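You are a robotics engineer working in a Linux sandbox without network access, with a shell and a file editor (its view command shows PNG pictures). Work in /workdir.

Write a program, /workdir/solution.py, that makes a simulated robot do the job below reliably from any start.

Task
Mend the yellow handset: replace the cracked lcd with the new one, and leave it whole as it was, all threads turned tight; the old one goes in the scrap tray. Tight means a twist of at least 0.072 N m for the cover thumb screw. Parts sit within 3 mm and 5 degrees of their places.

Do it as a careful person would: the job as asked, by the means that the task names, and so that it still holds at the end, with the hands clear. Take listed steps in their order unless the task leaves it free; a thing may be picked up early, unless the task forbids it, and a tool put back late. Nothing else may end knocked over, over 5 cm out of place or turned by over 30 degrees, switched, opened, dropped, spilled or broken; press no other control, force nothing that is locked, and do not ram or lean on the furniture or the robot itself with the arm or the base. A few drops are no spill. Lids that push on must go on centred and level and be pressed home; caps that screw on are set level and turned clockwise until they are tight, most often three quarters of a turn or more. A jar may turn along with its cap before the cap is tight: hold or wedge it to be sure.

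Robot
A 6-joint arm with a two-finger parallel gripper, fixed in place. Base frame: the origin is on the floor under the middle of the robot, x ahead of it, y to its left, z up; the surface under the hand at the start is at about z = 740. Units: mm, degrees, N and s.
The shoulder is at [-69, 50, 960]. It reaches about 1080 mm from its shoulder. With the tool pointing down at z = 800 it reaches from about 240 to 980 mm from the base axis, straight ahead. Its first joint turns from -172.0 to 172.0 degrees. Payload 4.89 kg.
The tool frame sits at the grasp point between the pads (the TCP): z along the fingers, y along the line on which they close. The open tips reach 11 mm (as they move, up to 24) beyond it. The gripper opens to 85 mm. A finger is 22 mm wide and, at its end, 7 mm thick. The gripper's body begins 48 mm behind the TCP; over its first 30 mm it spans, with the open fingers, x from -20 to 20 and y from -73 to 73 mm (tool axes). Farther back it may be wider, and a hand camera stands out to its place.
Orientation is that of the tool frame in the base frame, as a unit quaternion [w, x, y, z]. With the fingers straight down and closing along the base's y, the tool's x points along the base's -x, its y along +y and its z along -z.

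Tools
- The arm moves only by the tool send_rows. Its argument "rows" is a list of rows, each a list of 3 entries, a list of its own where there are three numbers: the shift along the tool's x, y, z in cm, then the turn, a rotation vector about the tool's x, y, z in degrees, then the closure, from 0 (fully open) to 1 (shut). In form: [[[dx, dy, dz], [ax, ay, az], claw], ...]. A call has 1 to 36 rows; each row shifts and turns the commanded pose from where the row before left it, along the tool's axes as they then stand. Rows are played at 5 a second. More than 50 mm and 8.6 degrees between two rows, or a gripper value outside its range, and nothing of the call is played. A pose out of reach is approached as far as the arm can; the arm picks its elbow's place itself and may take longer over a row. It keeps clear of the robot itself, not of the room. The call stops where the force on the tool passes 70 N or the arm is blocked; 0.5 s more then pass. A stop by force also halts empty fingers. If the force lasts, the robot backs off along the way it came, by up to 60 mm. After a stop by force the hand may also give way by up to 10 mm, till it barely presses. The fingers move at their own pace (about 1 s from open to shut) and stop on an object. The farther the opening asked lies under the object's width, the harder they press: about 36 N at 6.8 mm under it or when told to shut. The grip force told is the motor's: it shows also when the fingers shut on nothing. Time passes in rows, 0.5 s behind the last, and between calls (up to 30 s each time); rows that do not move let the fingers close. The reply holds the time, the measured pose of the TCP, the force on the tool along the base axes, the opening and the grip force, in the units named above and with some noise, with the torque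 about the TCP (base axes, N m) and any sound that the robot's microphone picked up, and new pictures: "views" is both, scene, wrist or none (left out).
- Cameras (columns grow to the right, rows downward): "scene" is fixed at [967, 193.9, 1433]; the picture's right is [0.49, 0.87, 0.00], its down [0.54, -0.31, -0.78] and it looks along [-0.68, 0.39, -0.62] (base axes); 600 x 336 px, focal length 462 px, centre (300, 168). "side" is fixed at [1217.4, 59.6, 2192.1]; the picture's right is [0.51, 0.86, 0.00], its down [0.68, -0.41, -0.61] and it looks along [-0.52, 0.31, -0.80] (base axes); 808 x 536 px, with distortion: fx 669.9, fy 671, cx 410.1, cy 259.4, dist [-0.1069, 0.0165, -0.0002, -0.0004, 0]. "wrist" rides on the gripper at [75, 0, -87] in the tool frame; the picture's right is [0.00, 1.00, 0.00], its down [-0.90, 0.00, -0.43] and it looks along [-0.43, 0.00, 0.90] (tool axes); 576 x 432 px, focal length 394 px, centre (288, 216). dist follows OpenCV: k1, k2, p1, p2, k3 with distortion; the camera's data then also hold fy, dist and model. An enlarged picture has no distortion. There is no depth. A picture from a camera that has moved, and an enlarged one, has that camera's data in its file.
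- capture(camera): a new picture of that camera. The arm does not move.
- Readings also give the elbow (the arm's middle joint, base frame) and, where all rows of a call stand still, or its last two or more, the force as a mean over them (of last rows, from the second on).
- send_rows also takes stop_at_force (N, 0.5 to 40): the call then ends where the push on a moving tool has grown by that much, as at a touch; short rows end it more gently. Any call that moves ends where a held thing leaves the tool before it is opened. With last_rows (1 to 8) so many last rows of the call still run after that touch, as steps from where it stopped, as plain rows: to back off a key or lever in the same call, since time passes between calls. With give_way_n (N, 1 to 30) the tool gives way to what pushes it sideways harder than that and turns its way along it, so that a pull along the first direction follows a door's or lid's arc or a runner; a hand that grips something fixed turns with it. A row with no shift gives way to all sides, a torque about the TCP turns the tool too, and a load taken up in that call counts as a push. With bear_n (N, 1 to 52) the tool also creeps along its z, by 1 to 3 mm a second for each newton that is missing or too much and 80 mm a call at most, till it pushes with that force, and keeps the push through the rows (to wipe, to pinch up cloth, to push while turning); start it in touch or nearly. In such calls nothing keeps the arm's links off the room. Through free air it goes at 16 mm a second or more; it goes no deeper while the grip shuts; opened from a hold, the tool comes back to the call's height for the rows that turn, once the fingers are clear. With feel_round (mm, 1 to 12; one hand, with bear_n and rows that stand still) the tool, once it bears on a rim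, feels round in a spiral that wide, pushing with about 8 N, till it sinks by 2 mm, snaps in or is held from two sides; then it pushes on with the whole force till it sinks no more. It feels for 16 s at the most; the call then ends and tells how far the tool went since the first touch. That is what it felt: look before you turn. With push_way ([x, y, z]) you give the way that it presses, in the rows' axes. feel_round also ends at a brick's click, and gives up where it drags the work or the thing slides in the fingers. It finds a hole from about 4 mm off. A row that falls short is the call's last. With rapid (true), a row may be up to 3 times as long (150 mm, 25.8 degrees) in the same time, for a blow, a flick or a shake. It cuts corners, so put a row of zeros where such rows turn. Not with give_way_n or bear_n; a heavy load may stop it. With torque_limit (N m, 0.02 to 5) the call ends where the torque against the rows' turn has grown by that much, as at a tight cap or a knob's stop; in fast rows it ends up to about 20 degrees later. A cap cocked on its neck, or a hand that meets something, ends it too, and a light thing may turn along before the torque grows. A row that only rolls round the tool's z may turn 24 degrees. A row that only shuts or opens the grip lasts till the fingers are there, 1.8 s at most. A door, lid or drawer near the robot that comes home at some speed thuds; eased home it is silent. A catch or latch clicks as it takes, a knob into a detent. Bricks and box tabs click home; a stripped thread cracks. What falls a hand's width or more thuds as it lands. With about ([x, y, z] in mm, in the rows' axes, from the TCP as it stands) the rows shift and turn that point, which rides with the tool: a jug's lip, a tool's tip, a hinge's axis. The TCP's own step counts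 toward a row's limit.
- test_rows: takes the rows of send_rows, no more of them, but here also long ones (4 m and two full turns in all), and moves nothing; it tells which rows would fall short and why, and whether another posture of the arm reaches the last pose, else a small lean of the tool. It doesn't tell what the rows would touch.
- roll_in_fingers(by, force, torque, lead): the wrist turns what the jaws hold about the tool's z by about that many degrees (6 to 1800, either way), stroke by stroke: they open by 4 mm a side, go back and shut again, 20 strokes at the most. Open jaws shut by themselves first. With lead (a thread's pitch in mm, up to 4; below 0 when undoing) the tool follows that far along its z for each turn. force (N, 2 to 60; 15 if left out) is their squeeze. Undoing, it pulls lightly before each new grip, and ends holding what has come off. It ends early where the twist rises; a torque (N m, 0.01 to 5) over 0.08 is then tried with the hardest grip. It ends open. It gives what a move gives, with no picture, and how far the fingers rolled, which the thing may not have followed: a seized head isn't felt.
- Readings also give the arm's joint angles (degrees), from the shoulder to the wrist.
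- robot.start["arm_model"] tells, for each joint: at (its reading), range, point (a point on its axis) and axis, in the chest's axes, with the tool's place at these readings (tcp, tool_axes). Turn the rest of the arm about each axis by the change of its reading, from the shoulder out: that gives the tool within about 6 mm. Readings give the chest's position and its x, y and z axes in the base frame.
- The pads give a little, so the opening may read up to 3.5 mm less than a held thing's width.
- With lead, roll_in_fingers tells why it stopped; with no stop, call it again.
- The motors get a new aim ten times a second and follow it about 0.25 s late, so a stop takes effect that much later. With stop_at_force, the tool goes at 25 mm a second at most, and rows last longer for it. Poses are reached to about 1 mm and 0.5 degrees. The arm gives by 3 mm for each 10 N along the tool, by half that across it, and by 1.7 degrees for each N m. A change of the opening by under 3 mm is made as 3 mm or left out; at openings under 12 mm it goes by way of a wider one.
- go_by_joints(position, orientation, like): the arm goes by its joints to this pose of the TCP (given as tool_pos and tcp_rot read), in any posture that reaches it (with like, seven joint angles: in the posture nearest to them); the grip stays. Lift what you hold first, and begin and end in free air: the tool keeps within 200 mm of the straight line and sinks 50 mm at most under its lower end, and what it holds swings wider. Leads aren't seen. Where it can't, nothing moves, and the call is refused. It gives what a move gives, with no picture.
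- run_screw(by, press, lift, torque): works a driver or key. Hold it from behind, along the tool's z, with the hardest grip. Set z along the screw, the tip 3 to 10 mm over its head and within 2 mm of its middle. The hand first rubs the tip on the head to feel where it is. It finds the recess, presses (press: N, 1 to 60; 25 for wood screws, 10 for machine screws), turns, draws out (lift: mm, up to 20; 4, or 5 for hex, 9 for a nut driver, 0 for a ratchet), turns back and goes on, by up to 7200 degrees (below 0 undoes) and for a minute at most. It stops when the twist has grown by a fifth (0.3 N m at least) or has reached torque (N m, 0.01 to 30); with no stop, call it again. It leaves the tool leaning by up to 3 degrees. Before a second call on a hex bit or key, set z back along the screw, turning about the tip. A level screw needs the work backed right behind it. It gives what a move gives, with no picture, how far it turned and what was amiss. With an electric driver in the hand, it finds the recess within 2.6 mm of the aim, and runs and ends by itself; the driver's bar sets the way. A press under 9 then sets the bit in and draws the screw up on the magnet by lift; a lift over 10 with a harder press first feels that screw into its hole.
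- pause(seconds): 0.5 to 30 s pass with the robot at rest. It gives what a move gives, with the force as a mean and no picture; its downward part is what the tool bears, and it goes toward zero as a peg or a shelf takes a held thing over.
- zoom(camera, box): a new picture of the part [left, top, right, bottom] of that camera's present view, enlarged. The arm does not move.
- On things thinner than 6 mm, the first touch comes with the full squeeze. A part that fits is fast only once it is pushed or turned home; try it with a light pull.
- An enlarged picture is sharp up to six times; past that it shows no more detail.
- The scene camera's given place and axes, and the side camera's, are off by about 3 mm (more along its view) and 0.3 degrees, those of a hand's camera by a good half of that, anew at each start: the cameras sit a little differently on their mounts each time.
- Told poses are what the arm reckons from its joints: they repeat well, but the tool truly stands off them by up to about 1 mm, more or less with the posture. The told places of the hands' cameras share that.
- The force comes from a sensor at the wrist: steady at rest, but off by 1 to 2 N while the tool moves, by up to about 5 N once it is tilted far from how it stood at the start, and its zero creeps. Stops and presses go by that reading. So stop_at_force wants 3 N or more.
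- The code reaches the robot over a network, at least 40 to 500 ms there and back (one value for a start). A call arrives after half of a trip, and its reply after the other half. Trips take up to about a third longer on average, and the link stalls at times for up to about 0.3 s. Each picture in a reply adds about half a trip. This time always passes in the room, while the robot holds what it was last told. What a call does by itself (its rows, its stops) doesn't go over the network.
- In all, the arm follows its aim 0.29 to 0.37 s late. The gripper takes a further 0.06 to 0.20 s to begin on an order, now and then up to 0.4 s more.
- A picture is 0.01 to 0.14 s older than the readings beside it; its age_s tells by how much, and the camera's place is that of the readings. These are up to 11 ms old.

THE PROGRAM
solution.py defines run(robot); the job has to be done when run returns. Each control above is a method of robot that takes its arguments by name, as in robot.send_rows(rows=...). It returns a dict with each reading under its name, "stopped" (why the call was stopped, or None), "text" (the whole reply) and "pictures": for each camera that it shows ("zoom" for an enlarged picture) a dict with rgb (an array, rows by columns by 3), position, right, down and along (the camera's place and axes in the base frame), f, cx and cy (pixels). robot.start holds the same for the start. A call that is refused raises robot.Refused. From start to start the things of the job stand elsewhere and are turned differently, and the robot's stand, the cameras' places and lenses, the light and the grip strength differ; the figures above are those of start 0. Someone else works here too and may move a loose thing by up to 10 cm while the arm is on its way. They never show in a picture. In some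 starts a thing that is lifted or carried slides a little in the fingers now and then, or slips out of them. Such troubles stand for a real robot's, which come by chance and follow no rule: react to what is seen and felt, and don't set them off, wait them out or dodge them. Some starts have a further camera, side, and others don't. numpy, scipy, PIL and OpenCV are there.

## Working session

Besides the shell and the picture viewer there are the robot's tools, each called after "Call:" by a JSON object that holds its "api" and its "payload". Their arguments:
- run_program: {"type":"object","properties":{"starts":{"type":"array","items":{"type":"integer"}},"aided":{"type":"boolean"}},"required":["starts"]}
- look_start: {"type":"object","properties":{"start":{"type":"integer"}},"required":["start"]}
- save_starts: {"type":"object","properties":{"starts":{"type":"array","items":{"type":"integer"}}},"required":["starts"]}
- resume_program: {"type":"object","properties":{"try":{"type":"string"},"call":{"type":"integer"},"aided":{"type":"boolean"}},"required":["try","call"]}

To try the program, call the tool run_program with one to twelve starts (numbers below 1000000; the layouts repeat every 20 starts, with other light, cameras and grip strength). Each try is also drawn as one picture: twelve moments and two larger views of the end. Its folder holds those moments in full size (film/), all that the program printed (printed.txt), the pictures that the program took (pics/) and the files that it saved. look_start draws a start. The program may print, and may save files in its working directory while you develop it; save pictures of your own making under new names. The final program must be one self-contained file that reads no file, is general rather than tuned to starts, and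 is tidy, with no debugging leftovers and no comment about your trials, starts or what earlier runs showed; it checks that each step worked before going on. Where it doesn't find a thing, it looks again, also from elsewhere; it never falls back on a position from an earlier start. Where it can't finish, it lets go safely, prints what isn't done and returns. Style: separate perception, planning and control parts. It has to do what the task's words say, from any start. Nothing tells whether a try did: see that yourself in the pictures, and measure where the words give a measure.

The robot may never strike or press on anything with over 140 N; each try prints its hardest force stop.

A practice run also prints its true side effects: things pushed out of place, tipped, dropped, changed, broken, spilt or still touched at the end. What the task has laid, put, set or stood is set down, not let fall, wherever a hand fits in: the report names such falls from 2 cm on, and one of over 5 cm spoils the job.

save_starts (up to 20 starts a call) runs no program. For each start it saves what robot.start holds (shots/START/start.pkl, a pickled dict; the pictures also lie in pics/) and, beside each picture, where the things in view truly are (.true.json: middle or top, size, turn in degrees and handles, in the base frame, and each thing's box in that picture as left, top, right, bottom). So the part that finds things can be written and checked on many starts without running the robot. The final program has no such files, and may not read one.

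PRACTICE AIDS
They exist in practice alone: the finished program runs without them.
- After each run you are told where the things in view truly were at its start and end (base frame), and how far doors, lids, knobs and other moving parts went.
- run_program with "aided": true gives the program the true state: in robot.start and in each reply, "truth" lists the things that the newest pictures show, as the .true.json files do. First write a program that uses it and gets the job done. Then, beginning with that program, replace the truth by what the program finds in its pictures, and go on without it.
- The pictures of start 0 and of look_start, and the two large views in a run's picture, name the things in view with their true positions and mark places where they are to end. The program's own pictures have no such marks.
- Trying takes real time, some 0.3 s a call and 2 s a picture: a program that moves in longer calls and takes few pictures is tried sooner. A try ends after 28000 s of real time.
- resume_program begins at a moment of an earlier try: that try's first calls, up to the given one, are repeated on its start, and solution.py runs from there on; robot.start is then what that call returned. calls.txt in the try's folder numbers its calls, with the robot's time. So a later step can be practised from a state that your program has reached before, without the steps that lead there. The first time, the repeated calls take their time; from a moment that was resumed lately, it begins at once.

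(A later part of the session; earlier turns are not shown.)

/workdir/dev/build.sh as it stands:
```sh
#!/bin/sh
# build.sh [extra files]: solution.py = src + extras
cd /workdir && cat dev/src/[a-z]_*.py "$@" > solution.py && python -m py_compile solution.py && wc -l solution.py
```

```bash
cd /workdir && cat dev/src/d_planning.py dev/src/e_control.py
```

```text
# ======================================================================================
# Planning
# ======================================================================================

HEADROOM = 7.0      # between what is carried and what it passes over
HOVER = 30.0        # from where the hand makes its last approach
FLUSH = 2.1         # a thing that is seen within this of a height lies there

Grip = namedtuple("Grip", "tool width opening")     # the tool's pose in the thing's frame


class Kinematics:
    """Tells which poses the arm reaches in its present posture, and with which joint angles."""

    def __init__(self, start, tool):
        model = start["arm_model"]
        chest = np.array(start["chest axes"], float)
        self.points = np.array(model["point"]) @ chest + start["chest position"]
        self.axes = np.array(model["axis"]) @ chest
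        self.home, self.tool = np.array(model["at"], float), tool
        margins = np.array([3, 3, -1, 8, 3, 3, 5])
        self.low, self.high = np.array(model["range"], float).T + [margins, -margins]

    def bearing(self, tool):
        x, y, _ = place_of(tool) - self.points[0]
        return np.degrees(np.arctan2(y, x))

    def forward(self, joints):
        """The tool's pose, and the points and axes of the joints."""
        motion, points, axes = np.eye(4), [], []
        for point, axis, angle in zip(self.points, self.axes, joints - self.home):
            points.append(apply(motion, point))
            axes.append(motion[:3, :3] @ axis)
            motion = motion @ shift(*point) @ spin(*(axis * angle)) @ shift(*-point)
        return motion @ self.tool, np.array(points), np.array(axes)

    def solve(self, tool):
        lever = 300.0
        joints = self.home.copy()
        swing = wrap(self.bearing(tool) - self.bearing(self.tool))
        joints[[0, 6]] += swing, swing - yaw_of(tool) + yaw_of(self.tool)
        for _ in range(20):
            pose, points, axes = self.forward(joints)
            error = np.r_[place_of(tool) - place_of(pose), lever * np.radians(turn_of(tool @ inv(pose)))]
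            if np.linalg.norm(error) < 0.5:
                joints[6] = wrap(joints[6])
                return joints if np.all((joints > self.low) & (joints < self.high)) else None
            slopes = np.c_[np.cross(axes, place_of(pose) - points), lever * axes].T
            step = np.degrees(slopes.T @ np.linalg.solve(slopes @ slopes.T + 25 * np.eye(6), error))
            joints += step / max(1.0, np.abs(step).max() / 20)
        return None

    def reaches(self, *tools, elbow=0.0):
        """Whether all the poses are reached with the elbow bent by at least so much."""
        return all(joints is not None and joints[3] >= elbow for joints in map(self.solve, tools))

    def with_roll(self, point, roll):
        """The tool straight down at a point, with its last joint at the given angle."""
        for yaw in (0, 180):
            joints = self.solve(level(point, yaw) @ DOWN)
            if joints is not None:
                return level(point, yaw + joints[6] - roll) @ DOWN
        raise Failure("a place that has to be worked at is out of reach")


def hand_points(*gaps):
    """Points that fill the fingers at these gaps and cover the underside of the hand."""
    points = [lattice([-20, 0, 20], np.linspace(-73, 73, 15), [-48])]
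    for gap in gaps:
        sections = finger_sections(gap)
        for height in (0, 3, 6, 10, 15, 20, 26, 32, 38, 45, 52):
            z = sections[0, 0] - height
            half, inner, outer = (np.interp(-z, -sections[:, 0], column) for column in sections.T[1:])
            ys = np.linspace(inner, outer, 3)
            points.append(lattice(np.linspace(-half, half, 7), np.r_[ys, -ys], [z]))
    return np.concatenate(points)


def usual_grip(thing, turn, along=0.0):
    width = thing.size[1]
    tool = shift(along, 0, thing.bite + tip_reach(width)) @ spin(z=turn) @ DOWN
    return Grip(tool, width, width + 11)


def grip_choices(thing, to_seat):
    """Ways to take a flat thing by two opposite sides, each with a cost. Those to_seat leave
    the fingers room in the handset."""
    length, width, height = thing.size
    turns = (0, 180) if to_seat or length > 70 else (0, 90, 180, 270)
    alongs = (0, -4, 4) if to_seat else (0, -4, 4, -8, 8, -13, 13, -18, 18, -26, 26, -35, 35, -45, 45)
    pitches = (0,) if to_seat else (0, -10, 10, -20, 20, -30, 30)
    bites = {thing.bite} | {b for b in (-4, -2, 0, 0.7, 1.5, 2.5) if b > thing.bite or not to_seat}
    pad = lattice(np.arange(-10.5, 11), [0], np.arange(0.25, 16, 0.5))
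    for turn, along, pitch, bite in itertools.product(turns, alongs, pitches, bites):
        across, side = (width, length) if turn % 180 == 0 else (length, width)
        tips = shift(along, 0, bite) @ spin(y=pitch)
        x, _, z = apply(tips, pad).T
        contact = 0.5 * np.sum((np.abs(x) < side / 2) & (z > 0) & (z < min(height, 11)))
        if contact < 40:
            continue
        cost = 0.3 * abs(along) + 0.2 * abs(pitch) + 0.3 * abs(bite - thing.bite) \
            + 0.15 * max(0, 90 - contact) + (2 if turn % 180 else 0)
        tool = spin(z=turn) @ tips @ shift(z=tip_reach(across)) @ DOWN
        yield cost, Grip(tool, across, across + 11)
        yield cost + 3, Grip(tool, across, across + 6)


class Bench:
    """What is known of the workplace, and the plans that follow from it."""

    CELL = 4.0
    XS, YS = np.arange(-400, 401, CELL), np.arange(-320, 121, CELL)

    def __init__(self, kinematics, handset):
        self.kinematics, self.handset = kinematics, handset
        self.poses = {thing: self.seat(thing) for thing in (*SCREWS, *LAYERS, OLD_LCD)}
        self.cells = apply(handset, lattice(self.XS, self.YS, [0])).reshape(len(self.XS), -1, 3)
        self.bare = np.zeros(self.cells.shape[:2], bool)

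    @property
    def table(self):
        return self.handset[2, 3]

    def seat(self, thing):
        return self.handset @ shift(*thing.seat)

    def in_seat(self, thing, pose, sideways=2.0, height=FLUSH):
        apart = offset(thing, pose, self.seat(thing))
        return apart[0] < sideways and apart[1] < height

    def in_tray(self, pose):
        corners = apply(inv(self.poses[TRAY]) @ pose, OLD_LCD.corners)
        return np.all(np.abs(corners[:, :2]) < np.array(TRAY.size[:2]) / 2) and corners[:, 2].min() < TRAY_FLOOR + 5

    def on_jig(self, thing):
        """Whether a thing lies on the jig, or right beside it."""
        x, y, _ = np.abs(apply(inv(self.handset) @ self.poses[thing], thing.outline)).T
        return np.maximum(x - 88, y - 42).min() < 15

    def within_workplace(self, pose):
        """The things of this job lie neither on the leaflet nor in the next workplace."""
        x, y, _ = place_of(inv(self.handset) @ pose)
        return abs(x) < 440 and -330 < y < 250

    def note_bare_table(self, view):
        self.bare |= view.sample(view.colours, self.cells) == TABLE

    def note_obstacle(self, pose, radius):
        self.bare &= np.linalg.norm(self.cells[..., :2] - pose[:2, 3], axis=-1) > radius

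    def solids(self, without=None):
        """All known obstacles, as frames with a box in each."""
        found = [(self.handset, box) for box in JIG_BOXES]
        found += [(self.handset, (x - 3.5, x + 3.5, -3.5, 3.5, 0, POST_TOP)) for x in POSTS]
        return found + [(pose, box) for thing, pose in self.poses.items() if thing is not without
                        for box in thing.solids]

    def room(self, points, without=None):
        """How much room the points have to the sides; negative if they run into something."""
        if points[:, 2].min() < self.table - 0.2:
            return -1.0
        least = np.inf
        for frame, box in self.solids(without):
            local = apply(inv(frame), points)
            low, high = np.array(box[::2]), np.array(box[1::2])
            outside = np.maximum(low - local, local - high)[local[:, 2] < high[2] + 0.5]
            least = min(least, outside[:, :2].max(1).min(initial=np.inf))
        return least

    def ceiling(self, start, end, radius, without=None):
        """The height of the tallest thing near the straight way between two poses."""
        way = np.linspace(place_of(start), place_of(end), 25)
        top = self.table + 15
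        for frame, box in self.solids(without):
            local = apply(inv(frame), way)[:, :2]
            if np.maximum(box[0:4:2] - local, local - box[1:4:2]).max(1).min() < radius:
                top = max(top, apply(frame, lattice(box[:2], box[2:4], box[4:]))[:, 2].max())
        return top

    def plan_grip(self, thing, pose, yaw, to_seat=False):
        """The best grip on a thing for a hand that now has this yaw, or None."""
        def effort(grip):
            tool = pose @ grip.tool
            return 0.1 * tilt_of(tool) + 0.005 * abs(wrap(yaw_of(tool) - yaw))

        def feasible(grip):
            tool = pose @ grip.tool
            needed = [tool, tool @ shift(z=-HOVER)] + [self.seat(thing) @ grip.tool] * to_seat
            return tilt_of(tool) < 38 and self.kinematics.reaches(*needed)

        if self.in_seat(thing, pose, 3.0, 3.5):
            choices = [(0, usual_grip(thing, turn)) for turn in (0, 180)]
        else:
            choices, hands = [], {}
            for cost, grip in grip_choices(thing, to_seat):
                gaps = grip.width, grip.opening
                if gaps not in hands:
                    hands[gaps] = hand_points(*gaps)
                room = self.room(apply(pose @ grip.tool, hands[gaps]), without=thing)
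                if room > 1.0:
                    choices.append((cost + 2 * max(0.0, 4 - room), grip))
        choices.sort(key=lambda choice: choice[0] + effort(choice[1]))
        return next((grip for _, grip in choices if feasible(grip)), None)

    def footprints(self, solids, thing, margins):
        """The cells where the thing, lying along the handset, comes within margins of the solids."""
        taken = np.zeros(self.bare.shape, np.uint8)
        for frame, (x0, x1, y0, y1, _, _) in solids:
            x, y, _ = np.moveaxis(apply(inv(frame), self.cells), -1, 0)
            taken |= (x > x0) & (x < x1) & (y > y0) & (y < y1)
        return self.widened(taken, thing, margins)

    def widened(self, cells, thing, margins):
        extent = [int((size + 2 * margin) / self.CELL) | 1 for size, margin in zip(thing.size, margins)]
        return cv2.dilate(cells, np.ones(extent, np.uint8)) > 0

    def plan_spot(self, thing, held, near):
        """A free, level place for a thing that is held so in the tool's frame: close to where it
        is, and with little to carry it over."""
        margins = np.array([12 if thing.size[0] > 70 else 26, 26])
        unknown = cv2.morphologyEx((~self.bare).astype(np.uint8), cv2.MORPH_OPEN, np.ones((3, 3)))
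        unknown[[0, -1]] = unknown[:, [0, -1]] = 1
        free = ~(self.widened(unknown, thing, margins) | self.footprints(self.solids(thing), thing, margins + 12))
        loose = [(pose, box) for other, pose in self.poses.items() for box in other.solids
                 if other is not thing and not self.on_jig(other)]
        under = self.footprints(loose, thing, (4, 4))
        here = np.unravel_index(np.linalg.norm(self.cells - place_of(near), axis=-1).argmin(), free.shape)
        ends = np.argwhere(free)[::3]
        ways = np.linspace(np.broadcast_to(here, ends.shape), ends, 20).round().astype(int)
        costs = np.linalg.norm(ends - here, axis=1) * (1 + 4 * under[ways[..., 0], ways[..., 1]].mean(0))
        yaws = sorted((yaw_of(self.handset) + turn for turn in (0, 180)),
                      key=lambda yaw: abs(wrap(yaw - yaw_of(near))))
        for (i, j), yaw in itertools.product(ends[np.argsort(costs)], yaws):
            spot = level(self.cells[i, j], yaw)
            if self.kinematics.reaches(spot @ inv(held), raised(spot @ inv(held), 130), elbow=30):
                return spot
        raise Failure(f"there is no free spot for the {thing.name}")

    def plan_scrap_place(self, held, yaw):
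        """Where in the tray the held LCD goes; it leans only if the tray is hard to reach."""
        tray, hand = self.poses[TRAY], hand_points(40, 52)
        shifts = sorted(itertools.product((0, -10, 10, -20, 20), repeat=2), key=lambda s: np.hypot(*s))
        turns = sorted((0, 90, 180, 270), key=lambda turn: abs(wrap(yaw_of(tray) + turn - yaw)))
        outward = spin(z=self.kinematics.bearing(tray))
        for lean, (x, y), turn in itertools.product((0, 6, 12, 18), shifts, turns):
            place = shift(*apply(tray, (x, y, TRAY_FLOOR))) @ outward @ spin(y=-lean) \
                @ inv(outward) @ spin(z=yaw_of(tray) + turn)
            points = np.r_[apply(place, OLD_LCD.corners), apply(place @ inv(held), hand)]
            lift = self.table + TRAY_FLOOR - points[:, 2].min()
            tool = raised(place, lift) @ inv(held)
            if self.room(points + (0, 0, lift + 1), without=OLD_LCD) > 4 \
                    and self.kinematics.reaches(tool, raised(tool, 60)):
                return raised(place, lift)
        raise Failure("there is no place in the scrap tray that the hand can reach")


def plan_look(kinematics, point, height, yaw, sideways=0.0):
    """A tool pose from which the hand camera has the point in the middle of its picture,
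    with a yaw as near to the given one as the arm allows."""
    for above, turn in itertools.product((height, 0.8 * height), (0, 30, -30, 60, -60, 90, -90, 135, -135, 180)):
        ahead = 75 - 0.45 * (above + 87)
        tool = level(point, yaw + turn) @ shift(ahead, sideways, above) @ DOWN
        if kinematics.reaches(tool):
            return tool
    return None


# ======================================================================================
# Control
# ======================================================================================

# Paces, in mm a row.
BRISK, STEADY, SLOW, CREEP = 45.0, 20.0, 4.0, 1.0

# How close the arm is to get, in mm.
ROUGHLY, CLOSELY = 2.0, 1.0

# Sideways offsets to try, one after another, where something catches.
DITHER = [(radius * np.cos(angle), radius * np.sin(angle))
          for radius, count in ((0, 1), (0.7, 5), (1.4, 7))
          for angle in np.arange(count) * 2 * np.pi / count + radius]


class Dropped(Setback):
    """What the fingers held has left them."""


class Arm:
    """Moves the arm by rows. These are relative, so it keeps track of the pose it has asked for."""

    def __init__(self, robot):
        self.robot = robot
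        self.holding = None     # the width of what is in the fingers
        self.popped = False     # whether something was heard to come out of its clips
        self.note(robot.start)
        self.kinematics = Kinematics(robot.start, self.tool)
        self.aim = self.tool
        self.claw = 1 - min(self.gap, FULL_GAP) / FULL_GAP

    def note(self, reply):
        w, x, y, z = reply["tcp_rot"]
        self.reply, self.tool = reply, shift(*reply["tool_pos"])
        self.tool[:3, :3] = Rotation.from_quat([x, y, z, w]).as_matrix()
        self.gap, self.joints = reply["finger_gap"], np.array(reply["joint angles"])
        self.popped |= "heard: pop" in reply["text"]
        return reply["stopped"]

    def row_to(self, pose):
        """Move the aim to a pose by one row, rounded as the arm rounds it."""
        step = inv(self.aim) @ pose
        move, turn = (place_of(step) / 10).round(2), turn_of(step).round(1)
        self.aim = self.aim @ shift(*(10 * move)) @ spin(*turn)
        return [move.tolist(), turn.tolist(), self.claw]

    def follow(self, poses, **options):
        """Play a row to each pose in turn; returns why the arm stopped, if it did."""
        for first in range(0, len(poses), 36):
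            rows = [self.row_to(pose) for pose in poses[first:first + 36]]
            stopped = self.note(self.robot.send_rows(rows=rows, **options))
            if stopped:
                self.aim = self.tool
            if self.holding and self.gap < self.holding - 4:
                self.holding = None
                raise Dropped("it slipped out of the fingers")
            if stopped:
                return stopped
        return None

    def picture(self):
        """A picture from the hand camera, together with a fresh reading of the tool's pose."""
        self.follow([self.aim], views="wrist")
        return self.reply["pictures"]["wrist"]

    def way_to(self, target, pace, start=None):
        """Poses along the straight way, turning the way round that the last joint allows."""
        start = self.aim if start is None else start
        turn = wrap(yaw_of(target) - yaw_of(start))
        if abs(turn) > 3:
            here, there = self.kinematics.solve(start), self.kinematics.solve(target)
            if there is None:
                raise Setback("a pose is out of reach")
            change = there - (self.joints if here is None else here)
            turn += 360 * round((change[0] - change[6] - turn) / 360)
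        lean = turn_of(inv(start) @ spin(z=-turn) @ target)
        move = place_of(target) - place_of(start)
        count = int(max(np.linalg.norm(move) / pace, (abs(turn) + np.linalg.norm(lean)) / 8.4)) + 1
        bearing = shift(*-place_of(start)) @ start
        return [shift(*(place_of(start) + share * move)) @ spin(z=share * turn) @ bearing @ spin(*(share * lean))
                for share in np.arange(1, count + 1) / count]

    def go(self, *targets, pace=BRISK, within=ROUGHLY):
        """Go through free air to each target in turn, and make up for falling short of the last."""
        for _ in range(4):
            way = [self.aim]
            for target in targets:
                way += self.way_to(target, pace, way[-1])
            stopped = self.follow(way[1:])
            if stopped:
                raise Setback(f"the arm was stopped on its way ({stopped})")
            rest = inv(self.tool) @ way[-1]
            miss = max(np.linalg.norm(place_of(rest)), 1.5 * np.linalg.norm(turn_of(rest)))
            if miss < within:
                return
            self.aim, targets = self.tool, targets[-1:]
        if miss > ROUGHLY:
            raise Setback("the arm does not get to where it is sent")

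    def rise(self, height, pace=STEADY):
        self.go(raised(self.aim, height), pace=pace)

    def feel(self, move, force, creep=6.0):
        """Shift by a vector, the last part of it at a creep. True if something was touched."""
        length = np.linalg.norm(move)
        start, unit = self.aim, np.array(move) / length
        middle = shift(*(unit * max(0.0, length - creep))) @ start
        way = self.way_to(middle, SLOW) + self.way_to(shift(*move) @ start, CREEP, middle)
        if not self.follow(way, stop_at_force=force):
            return False
        on_line = shift(*(unit * ((place_of(self.tool) - place_of(start)) @ unit))) @ start
        if np.linalg.norm(place_of(on_line) - place_of(self.tool)) < 2.5:
            self.aim = on_line
        return True

    def lower_to(self, height, force, creep=6.0):
        return self.feel((0, 0, min(height - self.aim[2, 3], -0.5)), force, creep)

    def draw_up_to(self, height):
        """Draw the load straight up; where it catches, try again a little to the side."""
        line = self.aim
        for x, y in DITHER:
            if x or y:
                self.follow([shift(x, y, 0) @ at_height(line, self.aim[2, 3] - 0.5)])
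            if not self.feel((0, 0, max(0.5, height - self.aim[2, 3])), force=4.5, creep=40):
                return True
        return False

    def feel_in(self, target):
        """Lower the load into a close fit; where it meets a rim, try again a little to the side.
        True if it came to rest with the tool at the target's height."""
        above, height = self.aim[2, 3], target[2, 3]
        for x, y in DITHER[:1] + DITHER:
            self.go(shift(x, y, 0) @ at_height(target, above), pace=SLOW, within=CLOSELY)
            if not self.lower_to(height - 4, force=4, creep=40):
                return False
            if self.tool[2, 3] < height + 1.9:
                return True
            above = self.tool[2, 3] + 2.5
            self.go(at_height(self.aim, above))
        return False

    def press(self, force):
        self.follow([self.aim] * 10, bear_n=force)
        self.aim = self.tool

    def jaws(self, gap):
        self.holding = None
        self.claw = float(np.clip(1 - gap / FULL_GAP, 0, 1))
        self.follow([self.aim])

    def grasp(self, width, squeeze):
        """Shut the fingers to squeeze mm under a thing's width. True if they found it."""
        self.jaws(width - squeeze)
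        if width - 2.5 < self.gap < width + 2.5:
            self.holding = width
        return self.holding is not None

    def roll_to(self, angle, lead=0.0, **options):
        """Turn the last joint to an angle, advancing by lead mm for each turn clockwise as seen
        from above. True if something stopped it."""
        turn = angle - self.joints[6]
        turns = np.linspace(0, turn, int(abs(turn) / 23) + 2)[1:]
        way = [self.aim @ shift(z=lead * by / 360) @ spin(z=by) for by in turns]
        return bool(self.follow(way, rapid=bool(abs(turn) > 8.4), **options))

    @property
    def twist(self):
        """The torque on the tool about the vertical."""
        return self.reply["torque"][2]

    def resting_twist(self):
        readings = []
        for _ in range(3):
            self.note(self.robot.pause(seconds=0.5))
            readings.append(self.twist)
        return float(np.mean(readings))
```

```bash
cd /workdir && cat dev/src/f_job.py
```

```text
# ======================================================================================
# The job
# ======================================================================================

NOMINAL_TABLE = 740.0
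SURVEY_POINTS = ((-120, -30), (170, -10), (0, -130), (-220, 60), (290, 40), (0, 110), (200, -160), (-200, -160))

PROBE_GAP = 8.0         # of the fingers, when their tips are to feel a height
ROLL_LIMIT = 165.0      # of the last joint, either way
TIGHT = 0.072           # N m


class Hands:
    """Finding, picking up and setting down: the skills that the steps of the job share."""

    def __init__(self, robot):
        self.arm = Arm(robot)
        self.kinematics = self.arm.kinematics
        self.cameras = Cameras(robot, self.arm)
        self.bench = None
        self.load = None    # the thing in the fingers
        self.held = None    # its pose in the tool's frame

    # ---- getting about

    def lowest_point(self, tool):
        points = hand_points(self.arm.gap)
        if self.load:
            points = np.r_[points, apply(self.held, self.load.corners)]
        return apply(tool, points)[:, 2].min()

    def travel(self, target):
        """Go to a pose, over everything that stands along the way."""
        start = self.arm.aim
        radius = 50 if self.load and self.load.size[0] < 70 else 80
        floor = self.bench.ceiling(start, target, radius, self.load) + (HEADROOM if self.load else 20)
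        ends = [raised(pose, max(0.0, floor - self.lowest_point(pose))) for pose in (start, target)]
        self.arm.go(*ends, target, pace=STEADY if self.load else BRISK)

    def clear_above(self, tool):
        """The pose straight above this one at which the hand and its load pass over all near it."""
        radius = 50 if self.load and self.load.size[0] < 70 else 80
        floor = self.bench.ceiling(tool, tool, radius, self.load) + HEADROOM
        return raised(tool, max(0.0, floor - self.lowest_point(tool)))

    def look_at(self, point, height, yaw, sideways=0.0):
        tool = plan_look(self.kinematics, point, height, yaw, sideways)
        if tool is None:
            return None
        if not self.load:
            self.arm.claw = 0.0
        self.travel(tool)
        return self.cameras.view()

    def along_handset(self):
        """The yaw along the handset that leaves the last joint the most room."""
        def roll(yaw):
            joints = self.kinematics.solve(level(apply(self.bench.handset, (0, 0, 100)), yaw) @ DOWN)
            return np.inf if joints is None else abs(joints[6]) + (yaw != yaws[0]) * 120
        yaws = [yaw_of(self.bench.handset) + turn for turn in (0, 180)]
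        return min(yaws, key=roll)

    # ---- finding

    def spot_things(self, view, things, centre, radius):
        """Note roughly where those of the things lie that the view shows."""
        found = []
        for thing in things:
            for pose in search(view, thing, (*centre[:2], self.bench.table), radius):
                if thing in FITTINGS:
                    checked = best_fit(thing, [pose], [view], SAME_PLANE)
                    pose = checked and checked.pose
                if pose is not None and self.bench.within_workplace(pose):
                    self.bench.poses[thing] = pose
                    found.append(thing)
                    break
        return found

    def survey(self, wanted, least=1):
        """Look over the bench from above, from one place after another, till the wanted
        things are seen."""
        missing = set(wanted)
        for count, (x, y) in enumerate(SURVEY_POINTS):
            if count >= least and not missing:
                break
            point = apply(self.bench.handset, (x, y, 0))
            view = self.look_at(point, 280, self.along_handset())
            if view is not None:
                self.bench.note_bare_table(view)
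                unknown = {thing for thing in FITTINGS if thing not in self.bench.poses}
                missing -= set(self.spot_things(view, missing | unknown, point, 300))

    def look_closely(self, thing, pose):
        """Views of a thing from its left and from its right."""
        yaw = self.along_handset()
        if thing not in FITTINGS:
            yaw = min((yaw_of(pose) + turn for turn in (0, 180)), key=lambda other: abs(wrap(other - yaw)))
        views = [self.look_at(apply(pose, (0, 0, thing.face)), 105, yaw, side) for side in (-40, 40)]
        return [view for view in views if view is not None]

    def measure(self, thing, guess):
        """Look closely for a thing at or near the guess; its pose, or None."""
        views = self.look_closely(thing, guess)
        if not views:
            return None
        slack = SAME_PLANE if thing in FITTINGS else ANY_POSE
        found = fit(thing, guess, views, slack)
        if merit(found) > 0.8 and max(offset(thing, found.pose, guess)) < 4:
            return self.come_to_rest(thing, found.pose, views)
        for rough in [pose for view in views for pose in search(view, thing, place_of(guess), 130, least=0.4)][:4]:
            if np.linalg.norm(rough[:2, 3] - guess[:2, 3]) > 15:
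                views, guess = self.look_closely(thing, rough) or views, rough
            guesses = [rough] if thing in FITTINGS else stereo_guesses(thing, rough, self.bench.table, views)
            found = best_fit(thing, guesses, views, slack)
            if found is not None:
                return self.come_to_rest(thing, found.pose, views)
        return None

    def come_to_rest(self, thing, pose, views):
        """A thing that is found as good as flat in its seat or on the table is taken to be just
        that. The loose things next to it are measured anew, as they may be in the fingers' way."""
        if thing in FITTINGS:
            return pose
        centre = (*pose[:2, 3], self.bench.table)
        for other in (SHORT_REST, STAND, TRAY):
            guesses = [guess for view in views for guess in search(view, other, centre, 100, least=0.45)]
            known = self.bench.poses.get(other)
            if known is not None and np.linalg.norm(place_of(known) - centre) < 100:
                guesses.append(known)
            found = best_fit(other, guesses, views, SAME_PLANE)
            if found is not None:
                self.bench.poses[other] = found.pose
        for height, within in ((self.bench.seat(thing)[2, 3], FLUSH), (self.bench.table, 2 * FLUSH)):
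            if offset(thing, pose, laid_flat(pose, height))[1] < within:
                return fit(thing, laid_flat(pose, height), views, SAME_PLANE).pose
        return pose

    def locate(self, thing):
        """Where a thing is now: it is sought where it was last seen, then all over the bench."""
        for _ in range(3):
            if thing in self.bench.poses:
                pose = self.measure(thing, self.bench.poses[thing])
                if pose is not None:
                    self.bench.poses[thing] = pose
                    return pose
                del self.bench.poses[thing]
            self.survey([thing])
        raise Failure(f"the {thing.name} is not to be found")

    def confirm(self, thing):
        """One more look from where the hand is, since loose things may get moved."""
        found = fit(thing, self.bench.poses[thing], [self.cameras.view()], SAME_PLANE)
        if found.support < 0.55 or offset(thing, found.pose, self.bench.poses[thing])[0] > 4:
            raise Setback(f"the {thing.name} is no longer where it was")
        self.bench.poses[thing] = found.pose
        return found.pose

    def feel_height(self, expected):
        """From above, touch what is expected at a height with the fingertips; its height, or None."""
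        arm, reach = self.arm, tip_reach(PROBE_GAP)
        arm.claw = 1 - PROBE_GAP / FULL_GAP
        arm.go(at_height(arm.aim, expected + reach + 14))
        touched = arm.lower_to(expected + reach - 8, force=3.5, creep=20)
        height = arm.tool[2, 3] - reach
        arm.rise(HOVER)
        return height if touched else None

    # ---- picking up and setting down

    def take_hold(self, thing, grip, tool):
        """From straight behind a tool pose, bring the open fingers there and shut them."""
        arm = self.arm
        arm.go(tool @ shift(z=-14), pace=2 * SLOW, within=CLOSELY)
        arm.feel(14 * tool[:3, 2], force=4)
        if place_of(inv(arm.tool) @ tool)[2] > 2.0:
            raise Setback(f"the fingers met something on their way to the {thing.name}")
        if not arm.grasp(grip.width, squeeze=7):
            raise Setback(f"the fingers did not get hold of the {thing.name}")
        x, _, z = place_of(inv(arm.tool) @ tool)
        return shift(x, 0, z) @ inv(grip.tool)

    def pick(self, thing, grip):
        self.arm.claw = 1 - grip.opening / FULL_GAP
        self.travel(self.bench.poses[thing] @ grip.tool @ shift(z=-HOVER))
        self.held = self.take_hold(thing, grip, self.confirm(thing) @ grip.tool)
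        self.load = thing
        self.lift_clear()
        self.check_load()

    def lift_clear(self):
        if not self.arm.draw_up_to(self.clear_above(self.arm.aim)[2, 3]):
            name = self.load.name
            self.arm.lower_to(self.arm.aim[2, 3] - 30, force=4, creep=30)
            self.let_go()
            raise Setback(f"the {name} is caught")

    def check_load(self):
        """See how the load lies in the fingers now."""
        if self.load not in SCREWS:
            self.held = fit_held(self.load, self.held, self.cameras.view())

    def carry_over(self, place):
        """Bring the load to right above a place; returns the tool pose that puts it there."""
        self.travel(self.clear_above(place @ inv(self.held)))
        self.check_load()
        return place @ inv(self.held)

    def let_go(self):
        """Open the fingers, note where the load stays behind, and draw the hand away."""
        arm = self.arm
        if self.load:
            self.bench.poses[self.load] = arm.tool @ self.held
        self.load = None
        arm.jaws(min(FULL_GAP, arm.gap + 11))
        arm.go(arm.aim @ shift(z=-HOVER), pace=STEADY / 2)

    def set_down(self, place):
        """Lower the load at a place till it, or the fingers, rest on the floor there."""
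        arm, thing, floor = self.arm, self.load, place[2, 3]
        tool = self.carry_over(place)
        arm.go(self.clear_above(tool), pace=SLOW)
        height = tool[2, 3] + floor - self.lowest_point(tool)
        arm.lower_to(height - 5, force=3.5, creep=11)
        if arm.tool[2, 3] > height + 3.5:
            self.lift_clear()
            return False
        self.let_go()
        self.bench.poses[thing] = laid_flat(self.bench.poses[thing], floor)
        return True

    def lay_on_table(self):
        for _ in range(4):
            spot = self.bench.plan_spot(self.load, self.held, self.arm.tool @ self.held)
            if self.set_down(spot):
                return
            self.bench.note_obstacle(spot, self.load.size[0] / 2)
        raise Failure(f"the {self.load.name} cannot be set down")

    def pick_anyhow(self, thing):
        grip = self.bench.plan_grip(thing, self.bench.poses[thing], self.along_handset())
        if grip is None:
            raise Setback(f"there is no room for the fingers at the {thing.name}")
        self.pick(thing, grip)

    def move_to_table(self, thing):
        self.pick_anyhow(thing)
        self.lay_on_table()


class Repair(Hands):
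    """The steps of the job. Each one looks first, so that it can be begun again."""

    def __init__(self, robot):
        super().__init__(robot)
        self.holes = dict(zip(SCREWS, STAND_HOLES))     # where each screw's hole lies along the stand
        self.stowed = set()                             # the screws that are in the stand

    def steps(self):
        yield "finding the handset", self.find_handset
        yield "looking over the bench", self.look_over_bench
        for screw in SCREWS:
            yield "taking out a thumb screw", lambda: self.take_out_screw(screw)
        for thing in LAYERS:
            yield f"taking off the {thing.name}", lambda: self.lay_aside(thing)
        yield "scrapping the old LCD", self.scrap_old_lcd
        for thing in (NEW_LCD, *reversed(LAYERS)):
            yield f"fitting the {thing.name}", lambda: self.put_in(thing)
        for screw in SCREWS:
            yield "putting in a thumb screw", lambda: self.put_in_screw(screw)

    # ---- before the work

    def handset_candidates(self):
        """Places where the cameras see something like the back cover; pictures of it are among them."""
        centre = (300, 450, NOMINAL_TABLE + COVER.seat[2])
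        for camera in self.cameras.fixed + ["wrist"]:
            yield from search(self.cameras.view(camera), COVER, centre, 650, least=0.5)
        for bearing in range(0, 121, 30):
            point = apply(spin(z=bearing), (680, 0, centre[2]))
            self.arm.go(plan_look(self.kinematics, point, 300, bearing))
            yield from search(self.cameras.view(), COVER, point, 300, least=0.5)

    def find_handset(self):
        arm = self.arm
        arm.claw = 0.0
        arm.rise(max(0.0, NOMINAL_TABLE + 310 - arm.aim[2, 3]))
        for rough in self.handset_candidates():
            high = plan_look(self.kinematics, place_of(rough), 280, self.kinematics.bearing(rough))
            if high is None:
                continue
            arm.go(high)
            view = self.cameras.view()
            found = best_fit(COVER, search(view, COVER, place_of(rough), 80), [view], LEVEL)
            if found is not None:
                self.cameras.tint = view.tint
                return self.measure_handset(found.pose)
        raise Setback("the handset is not to be seen")

    def measure_handset(self, cover):
        """See the cover from three sides and feel its height. This also shows how the camera
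        truly sits on the wrist."""
        views, poses = [], []
        for roll in (90, 0, -90):
            self.arm.go(self.kinematics.with_roll(apply(cover, (0, 0, 110)), roll))
            views.append(self.cameras.view())
            found = best_fit(COVER, search(views[-1], COVER, place_of(cover), 20), views[-1:], LEVEL)
            if found is None:
                raise Setback("the back cover cannot be measured")
            poses.append(found.pose)
        top = self.feel_height(poses[0][2, 3] + COVER.size[2])
        if top is None:
            raise Setback("the back cover is not at the height where it was seen")
        cover, correction = calibrate(COVER, laid_flat(poses[0], top - COVER.size[2]), poses, views)
        self.cameras.mount = self.cameras.mount @ correction
        self.bench = Bench(self.kinematics, laid_flat(cover, cover[2, 3] - COVER.seat[2]))

    def look_over_bench(self):
        """Find the loose things; a new LCD that lies in the way is put down on its own."""
        self.survey([TRAY, NEW_LCD], least=3)
        pose = self.locate(NEW_LCD)
        stand = self.bench.poses.get(STAND)
        if stand is None or self.bench.on_jig(NEW_LCD) or np.linalg.norm(stand[:2, 3] - pose[:2, 3]) < 75:
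            self.move_to_table(NEW_LCD)

    # ---- the layers of the handset

    def lay_aside(self, thing):
        self.locate(thing)
        if self.bench.on_jig(thing) or tilt_of(self.bench.poses[thing]) > 2:
            self.move_to_table(thing)
        self.press_home()

    def press_home(self):
        """If the handset was pulled out of the jig's clips, press it back by its posts."""
        arm = self.arm
        for post in POSTS * arm.popped:
            arm.claw = 1.0
            self.travel(level(apply(self.bench.handset, (post, 0, POST_TOP + HOVER + 10)), self.along_handset()) @ DOWN)
            if arm.lower_to(arm.aim[2, 3] - HOVER, force=3.5, creep=20):
                arm.press(25)
            arm.rise(HOVER)
        arm.popped = False

    def scrap_old_lcd(self):
        self.locate(TRAY)
        if self.bench.in_tray(self.locate(OLD_LCD)):
            return
        self.pick_anyhow(OLD_LCD)
        if not self.set_down(self.bench.plan_scrap_place(self.held, yaw_of(self.arm.tool @ self.held))):
            raise Setback("the old LCD met something above the tray's floor")
        if not self.bench.in_tray(self.locate(OLD_LCD)):
            raise Setback("the old LCD is not in the tray")

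    def put_in(self, thing):
        seat = self.bench.seat(thing)
        if self.bench.in_seat(thing, self.locate(thing)):
            return
        grip = self.bench.plan_grip(thing, self.bench.poses[thing], self.along_handset(), to_seat=True)
        if grip is None:
            self.move_to_table(thing)
            raise Setback(f"the {thing.name} had to be laid flat first")
        self.pick(thing, grip)
        self.insert(seat)
        self.let_go()
        if not self.bench.in_seat(thing, self.locate(thing)):
            raise Setback(f"the {thing.name} is not down in its seat")

    def insert(self, place):
        """Feel the load into a place that it fits closely."""
        for turn in (0, 0.4, -0.4):
            if self.arm.feel_in(self.carry_over(place @ spin(z=turn))):
                return
            self.lift_clear()
        raise Setback(f"the {self.load.name} does not go into its place")

    # ---- the thumb screws

    def upright(self, point, roll):
        """A screw's pose with its tip at a point, such that the usual grip on it has the last
        joint at the given angle."""
        grip = usual_grip(SCREWS[0], 0).tool
        return self.kinematics.with_roll(point + place_of(grip), roll) @ inv(grip)

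    def grip_screw(self, screw, point, roll):
        grip = usual_grip(screw, 0)
        tool = self.upright(point, roll) @ grip.tool
        self.arm.claw = 1 - grip.opening / FULL_GAP
        self.travel(raised(tool, HOVER))
        self.held = self.take_hold(screw, grip, tool)

    def release_screw(self, screw, roll):
        """Let go of a screw that stands in a hole, and turn the last joint to an angle."""
        self.arm.jaws(usual_grip(screw, 0).opening)
        self.arm.roll_to(roll)

    def regrip_screw(self, screw):
        if not self.arm.grasp(screw.size[1], squeeze=screw.size[1]):
            raise Setback("the fingers did not get hold of the screw")
        self.held = shift(x=-self.held[0, 3]) @ self.held

    def on_post(self, screw):
        return self.load is not screw and self.bench.in_seat(screw, self.bench.poses[screw], height=2 * SCREW_TRAVEL)

    def feel_screw(self, screw, roll):
        """Touch the head of a screw on its post; how much higher it stands than when tight."""
        seat = self.bench.seat(screw)
        top = apply(seat, (0, 0, screw.size[2]))
        self.travel(self.kinematics.with_roll(top + (0, 0, 45), roll))
        height = self.feel_height(top[2])
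        if height is None:
            raise Failure("a thumb screw is missing from its post")
        self.bench.poses[screw] = raised(seat, height - top[2])
        return height - top[2]

    def screwed_out(self, screw):
        """How much higher the screw in the fingers stands than when tight."""
        return (self.arm.aim @ self.held)[2, 3] - self.bench.seat(screw)[2, 3]

    def hole(self, screw):
        """Where the tip of a screw is when it stands in its hole of the stand."""
        stand = self.bench.poses[STAND]
        along = self.holes[screw] * np.sign(stand[:3, 0] @ self.bench.handset[:3, 0])
        return apply(stand, (along, 0, STAND.size[2] - SCREW_SHANK))

    def unscrew(self, screw):
        arm = self.arm
        self.feel_screw(screw, ROLL_LIMIT)
        self.grip_screw(screw, place_of(self.bench.poses[screw]), ROLL_LIMIT)
        for _ in range(12):
            threaded = self.screwed_out(screw) < SCREW_TRAVEL - 0.5
            arm.roll_to(-ROLL_LIMIT, lead=SCREW_PITCH * threaded)
            if not threaded:
                turned = arm.aim
                if not arm.feel((0, 0, 3.5), force=4.5):
                    self.load = screw
                    return self.lift_clear()
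                arm.follow([turned])
            self.release_screw(screw, ROLL_LIMIT)
            self.regrip_screw(screw)
        raise Failure("a thumb screw does not come off its thread")

    def stow_screw(self, screw):
        """Put the screw in the fingers into its hole of the stand."""
        self.carry_over(self.upright(self.hole(screw), -140))
        self.confirm(STAND)
        self.insert(self.upright(self.hole(screw), -140))
        self.let_go()
        self.stowed.add(screw)

    def take_out_screw(self, screw):
        self.locate(STAND)
        if self.on_post(screw):
            self.unscrew(screw)
        if self.load is not screw:
            raise Failure("a thumb screw has been dropped")
        self.stow_screw(screw)

    def fetch_screw(self, screw):
        """Take a screw from the stand. Two grips at right angles centre it in the fingers."""
        if screw not in self.stowed:
            raise Failure("a thumb screw has been dropped")
        self.locate(STAND)
        self.grip_screw(screw, self.hole(screw), -50)
        self.release_screw(screw, -140)
        self.regrip_screw(screw)
        self.stowed.remove(screw)
        self.load = screw
        self.lift_clear()

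    def put_in_screw(self, screw):
        seat = self.bench.seat(screw)
        if self.on_post(screw):
            self.feel_screw(screw, -ROLL_LIMIT)
            self.grip_screw(screw, place_of(self.bench.poses[screw]), -ROLL_LIMIT)
        else:
            if self.load is not screw:
                self.fetch_screw(screw)
            self.insert(self.upright(apply(seat, (0, 0, SCREW_TRAVEL)), -ROLL_LIMIT))
            self.load, self.bench.poses[screw] = None, raised(seat, SCREW_TRAVEL)
        self.run_down(screw)
        self.tighten(screw)
        self.let_go()
        if self.feel_screw(screw, self.arm.joints[6]) > 1.3:
            self.unscrew(screw)
            raise Setback("the screw got tight before it was down")

    def centre_on_post(self, screw):
        line = shift(*self.bench.seat(screw)[:2, 3] - self.arm.aim[:2, 3]) @ self.arm.aim
        self.arm.go(line, within=CLOSELY)

    def run_down(self, screw):
        """Turn the screw in till it begins to bear."""
        for stroke in range(12):
            if self.arm.roll_to(ROLL_LIMIT, lead=SCREW_PITCH * (self.screwed_out(screw) > 0), torque_limit=0.07):
                return
            self.release_screw(screw, -ROLL_LIMIT)
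            if stroke == 0:
                self.centre_on_post(screw)
            self.regrip_screw(screw)
        raise Setback("the screw turns without getting tight")

    def tighten(self, screw):
        """Turn on in small steps till the twist stays, also with the wrist at rest."""
        arm = self.arm
        self.release_screw(screw, -100)
        self.centre_on_post(screw)
        idle = arm.resting_twist()
        self.regrip_screw(screw)
        twists = [0.0, 0.0]
        for _ in range(25):
            arm.roll_to(arm.joints[6] + 8)
            twists.append(arm.twist - idle)
            if min(twists[-1], np.median(twists[-3:])) >= 1.4 * TIGHT:
                return
        if np.mean(twists[-8:]) < TIGHT:
            raise Setback("the screw does not get tight")

    # ---- when a step goes wrong

    def make_safe(self):
        """Get the hand clear of the work, and set down what it holds unless that is a screw."""
        if self.load and self.arm.holding:
            self.lift_clear()
            if self.load not in SCREWS:
                self.lay_on_table()
            return
        if self.load:
            self.bench.poses[self.load] = laid_flat(self.arm.tool @ self.held, self.bench.table)
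            self.load = None
        self.let_go()

    def persist(self, name, step):
        for attempt in range(6):
            try:
                if attempt:
                    self.make_safe()
                return step()
            except Setback as trouble:
                print(f"While {name}: {trouble}.")
        raise Failure("it went wrong again and again")

    def withdraw(self):
        """Leave the work with empty fingers, whatever state it is in."""
        with suppress(Failure, Setback):
            self.make_safe()
        with suppress(Setback):
            if self.load:
                self.arm.lower_to(self.bench.table, force=4, creep=60)
                self.let_go()
        with suppress(Setback):
            self.arm.rise(80)


def run(robot):
    repair = Repair(robot)
    for name, step in repair.steps():
        try:
            repair.persist(name, step)
        except (Failure, robot.Refused) as trouble:
            print(f"Not done, from {name} on: {trouble}.")
            break
    else:
        print("The handset is mended.")
    repair.withdraw()
```

```bash
cd /workdir && sh dev/build.sh dev/debug.py && cat dev/resume.sh dev/lg.sh dev/ed.py dev/pt.py; nproc; free -g
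```

```text
1707 solution.py
#!/bin/sh
# resume.sh RUN CALL [extra files]: build a debug solution that goes on from a saved state
cd /workdir; r=$1; c=$2; shift 2
python -c "
import base64,zlib
print('import base64 as _b, zlib as _z\n_RESUME = _z.decompress(_b.b64decode(%r))'%base64.b64encode(zlib.compress(open('runs/$r/state_c$c.pkl','rb').read())))" > /tmp/resume_state.py
sh dev/build.sh dev/debug.py /tmp/resume_state.py "$@"
#!/bin/sh
# lg.sh run from_t to_t : log excerpt, duplicates and poor fits folded
awk -v a=$2 -v b=$3 '{t=substr($0,2,6)+0} t>=a && t<=b' /workdir/runs/$1/log.txt | sed -e 's/; the commanded pose.*//' -e 's/the force on the tool changed by as much as was asked/FORCE/' -e "s/'stop_at_force'/saf/" -e 's/send_rows/r/' -e 's/  */ /g' | awk '/ fit /{k=$0; sub(/ y-?[0-9].*/,"",k); n=split($0,w," "); if (w[n-2]+0<'${4:-0.5}') next; if (k==last) next; last=k} {print}' | cut -c1-190
def sub(path, old, new, count=1):
    path='/workdir/dev/src/'+path if '/' not in path else path
    s=open(path).read(); assert old in s, (path, old[:70]); open(path,'w').write(s.replace(old,new) if count==0 else s.replace(old,new,count))
def cut(path, start, end, new):
    path='/workdir/dev/src/'+path if '/' not in path else path
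    s=open(path).read(); i=s.index(start); j=s.index(end,i) if end else len(s); open(path,'w').write(s[:i]+new+s[j:])
A,B,C,D,E,F='a_geometry.py b_parts.py c_perception.py d_planning.py e_control.py f_job.py'.split()
# offline helpers
import sys,pickle,time,glob,json
exec(''.join(open(f).read() for f in sorted(glob.glob('/workdir/dev/src/[a-d]_*.py'))))
np.set_printoptions(precision=2,suppress=True,linewidth=200)
RUNS='/workdir/runs/'
MOUNT=np.eye(4); MOUNT[:3,3]=75,0,-87
_a=np.radians(25.4); MOUNT[:3,:3]=np.array([[0,1,0],[-np.cos(_a),0,-np.sin(_a)],[-np.sin(_a),0,np.cos(_a)]]).T
def mkview(f,gap=85,tint=None,corr=np.eye(4)):
    d=pickle.load(open(RUNS+f+'.pkl','rb')); p=d['pic']; c=camera_pose(p)
    v=View(p,c@corr,table_tint(p['rgb']) if tint is None else tint); v.tool=c@inv(MOUNT); v.hide_fingers(v.tool,gap); v.rep=d['rep']; v.raw=p['rgb']; return v
def tint_of(f): return table_tint(pickle.load(open(RUNS+f+'.pkl','rb'))['pic']['rgb'])
PAL={0:(0,0,0),TABLE:(120,160,190),GREY:(230,230,230),DARK:(60,60,60),YELLOW:(0,230,255),ORANGE:(0,130,255),RED:(0,0,220),GREEN:(0,200,0),CYAN:(220,200,0),BLUE:(255,0,0),OTHER:(255,0,255)}
def classes(v):
    o=np.zeros(v.rgb.shape,'u1')
    for k,c in PAL.items(): o[v.colours==k]=c
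    return o
def draw(v,items,s=1,mask=True):
    im=v.raw[:,:,::-1].copy(); im=(255*(im/255.)**0.7).astype('u1')
    if mask: im[v.clear==0]=im[v.clear==0]//2+np.array([60,0,60],'u1')
    im=cv2.resize(im,None,fx=s,fy=s,interpolation=cv2.INTER_CUBIC)
    for th,T in items:
        pts,tg,ac,n=match_edges(v,th.edges,T,0.8)
        for p in v.project(apply(T,th.edges.points)): cv2.circle(im,tuple(np.round((p+.5)*s-.5).astype(int)),0 if s==1 else 1,(0,0,255),-1)
        pp=v.project(apply(T,pts)); ok=np.abs(((pp-tg)*ac).sum(1))<0.5
        for p in pp[ok]: cv2.circle(im,tuple(np.round((p+.5)*s-.5).astype(int)),0 if s==1 else 1,(0,255,0),-1)
    return im
def mont(ims,cols,out='/workdir/pics/m1.png'):
    h=max(i.shape[0] for i in ims); w=max(i.shape[1] for i in ims)
    ims=[np.pad(i,((0,h-i.shape[0]),(0,w-i.shape[1]),(0,0))) for i in ims]
    while len(ims)%cols: ims.append(ims[0]*0)
    cv2.imwrite(out,np.vstack([np.hstack(ims[i:i+cols]) for i in range(0,len(ims),cols)]))
def show(T): 
    r=turn_of(spin(z=-yaw_of(T))@T); return f"{place_of(T)} yaw {yaw_of(T):.2f} tilt {r[0]:.1f},{r[1]:.1f}"
def sf(f): return f"{show(f.pose)} sup {f.support:.2f} seen {f.seen:.2f}"
def resid(th,pairs,verbose=True):
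    # mean signed miss per straight/round edge group: positive = found edge lies outside the model's
    E=th.edges; keys=[]
    for p,n in zip(E.points,E.normals):
        keys.append((round(float(n[0])),round(float(n[1])),round(float(p@n),1),float(p[2])) if max(abs(n))>0.9999 else ('circ',int(np.sign(n[0]))*(abs(n[0])>.7),int(np.sign(n[1]))*(abs(n[1])>.7),round(p[0]/20)))
    out={}
    for v,T in pairs:
        pts,tg,ac,_=match_edges(v,E,T,0.8); m=-((v.project(apply(T,pts))-tg)*ac).sum(1); d={}
        for p,mm in zip(pts,m):
            k=keys[int(np.argmin(np.abs(E.points-p).sum(1)))]; d.setdefault(k,[]).append(mm)
        for k in dict.fromkeys(keys): out.setdefault(k,[]).append(np.median(d[k]) if len(d.get(k,[]))>=3 else np.nan)
    for k,v in out.items():
        if not np.all(np.isnan(v)): print('  ',k,np.array(v))
def lv(run,n,corr=None):
    d=pickle.load(open(f'{RUNS}{run}/v{n:03d}.pkl','rb')); p=d['pic']; told=camera_pose(p)
    v=View(p,d['pose'] if corr is None else told@corr,d['tint']); v.raw=p['rgb']; v.d=d; v.tool=d['tool']; v.told=told
    v.clear=np.unpackbits(d['clear'])[:v.clear.size].reshape(v.clear.shape); v.truth={t['name']:t for t in d['truth'] or []}; return v
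def collected(run):
    out={}
    for l in open(f'{RUNS}{run}/log.txt'):
        if 'COLLECTED' in l:
            w=l.split('COLLECTED ')[1].strip(); out.setdefault(w[:-5],[]).append(int(w[-3:]))
    return out
THINGS={t.name:t for t in (COVER,CHASSIS,BOARD,NEW_LCD,OLD_LCD,STAND,TRAY,SHORT_REST,LONG_REST)}
2
               total        used        free      shared  buff/cache   available
Mem:               3           0           2           0           0           3
Swap:              0           0           0
```

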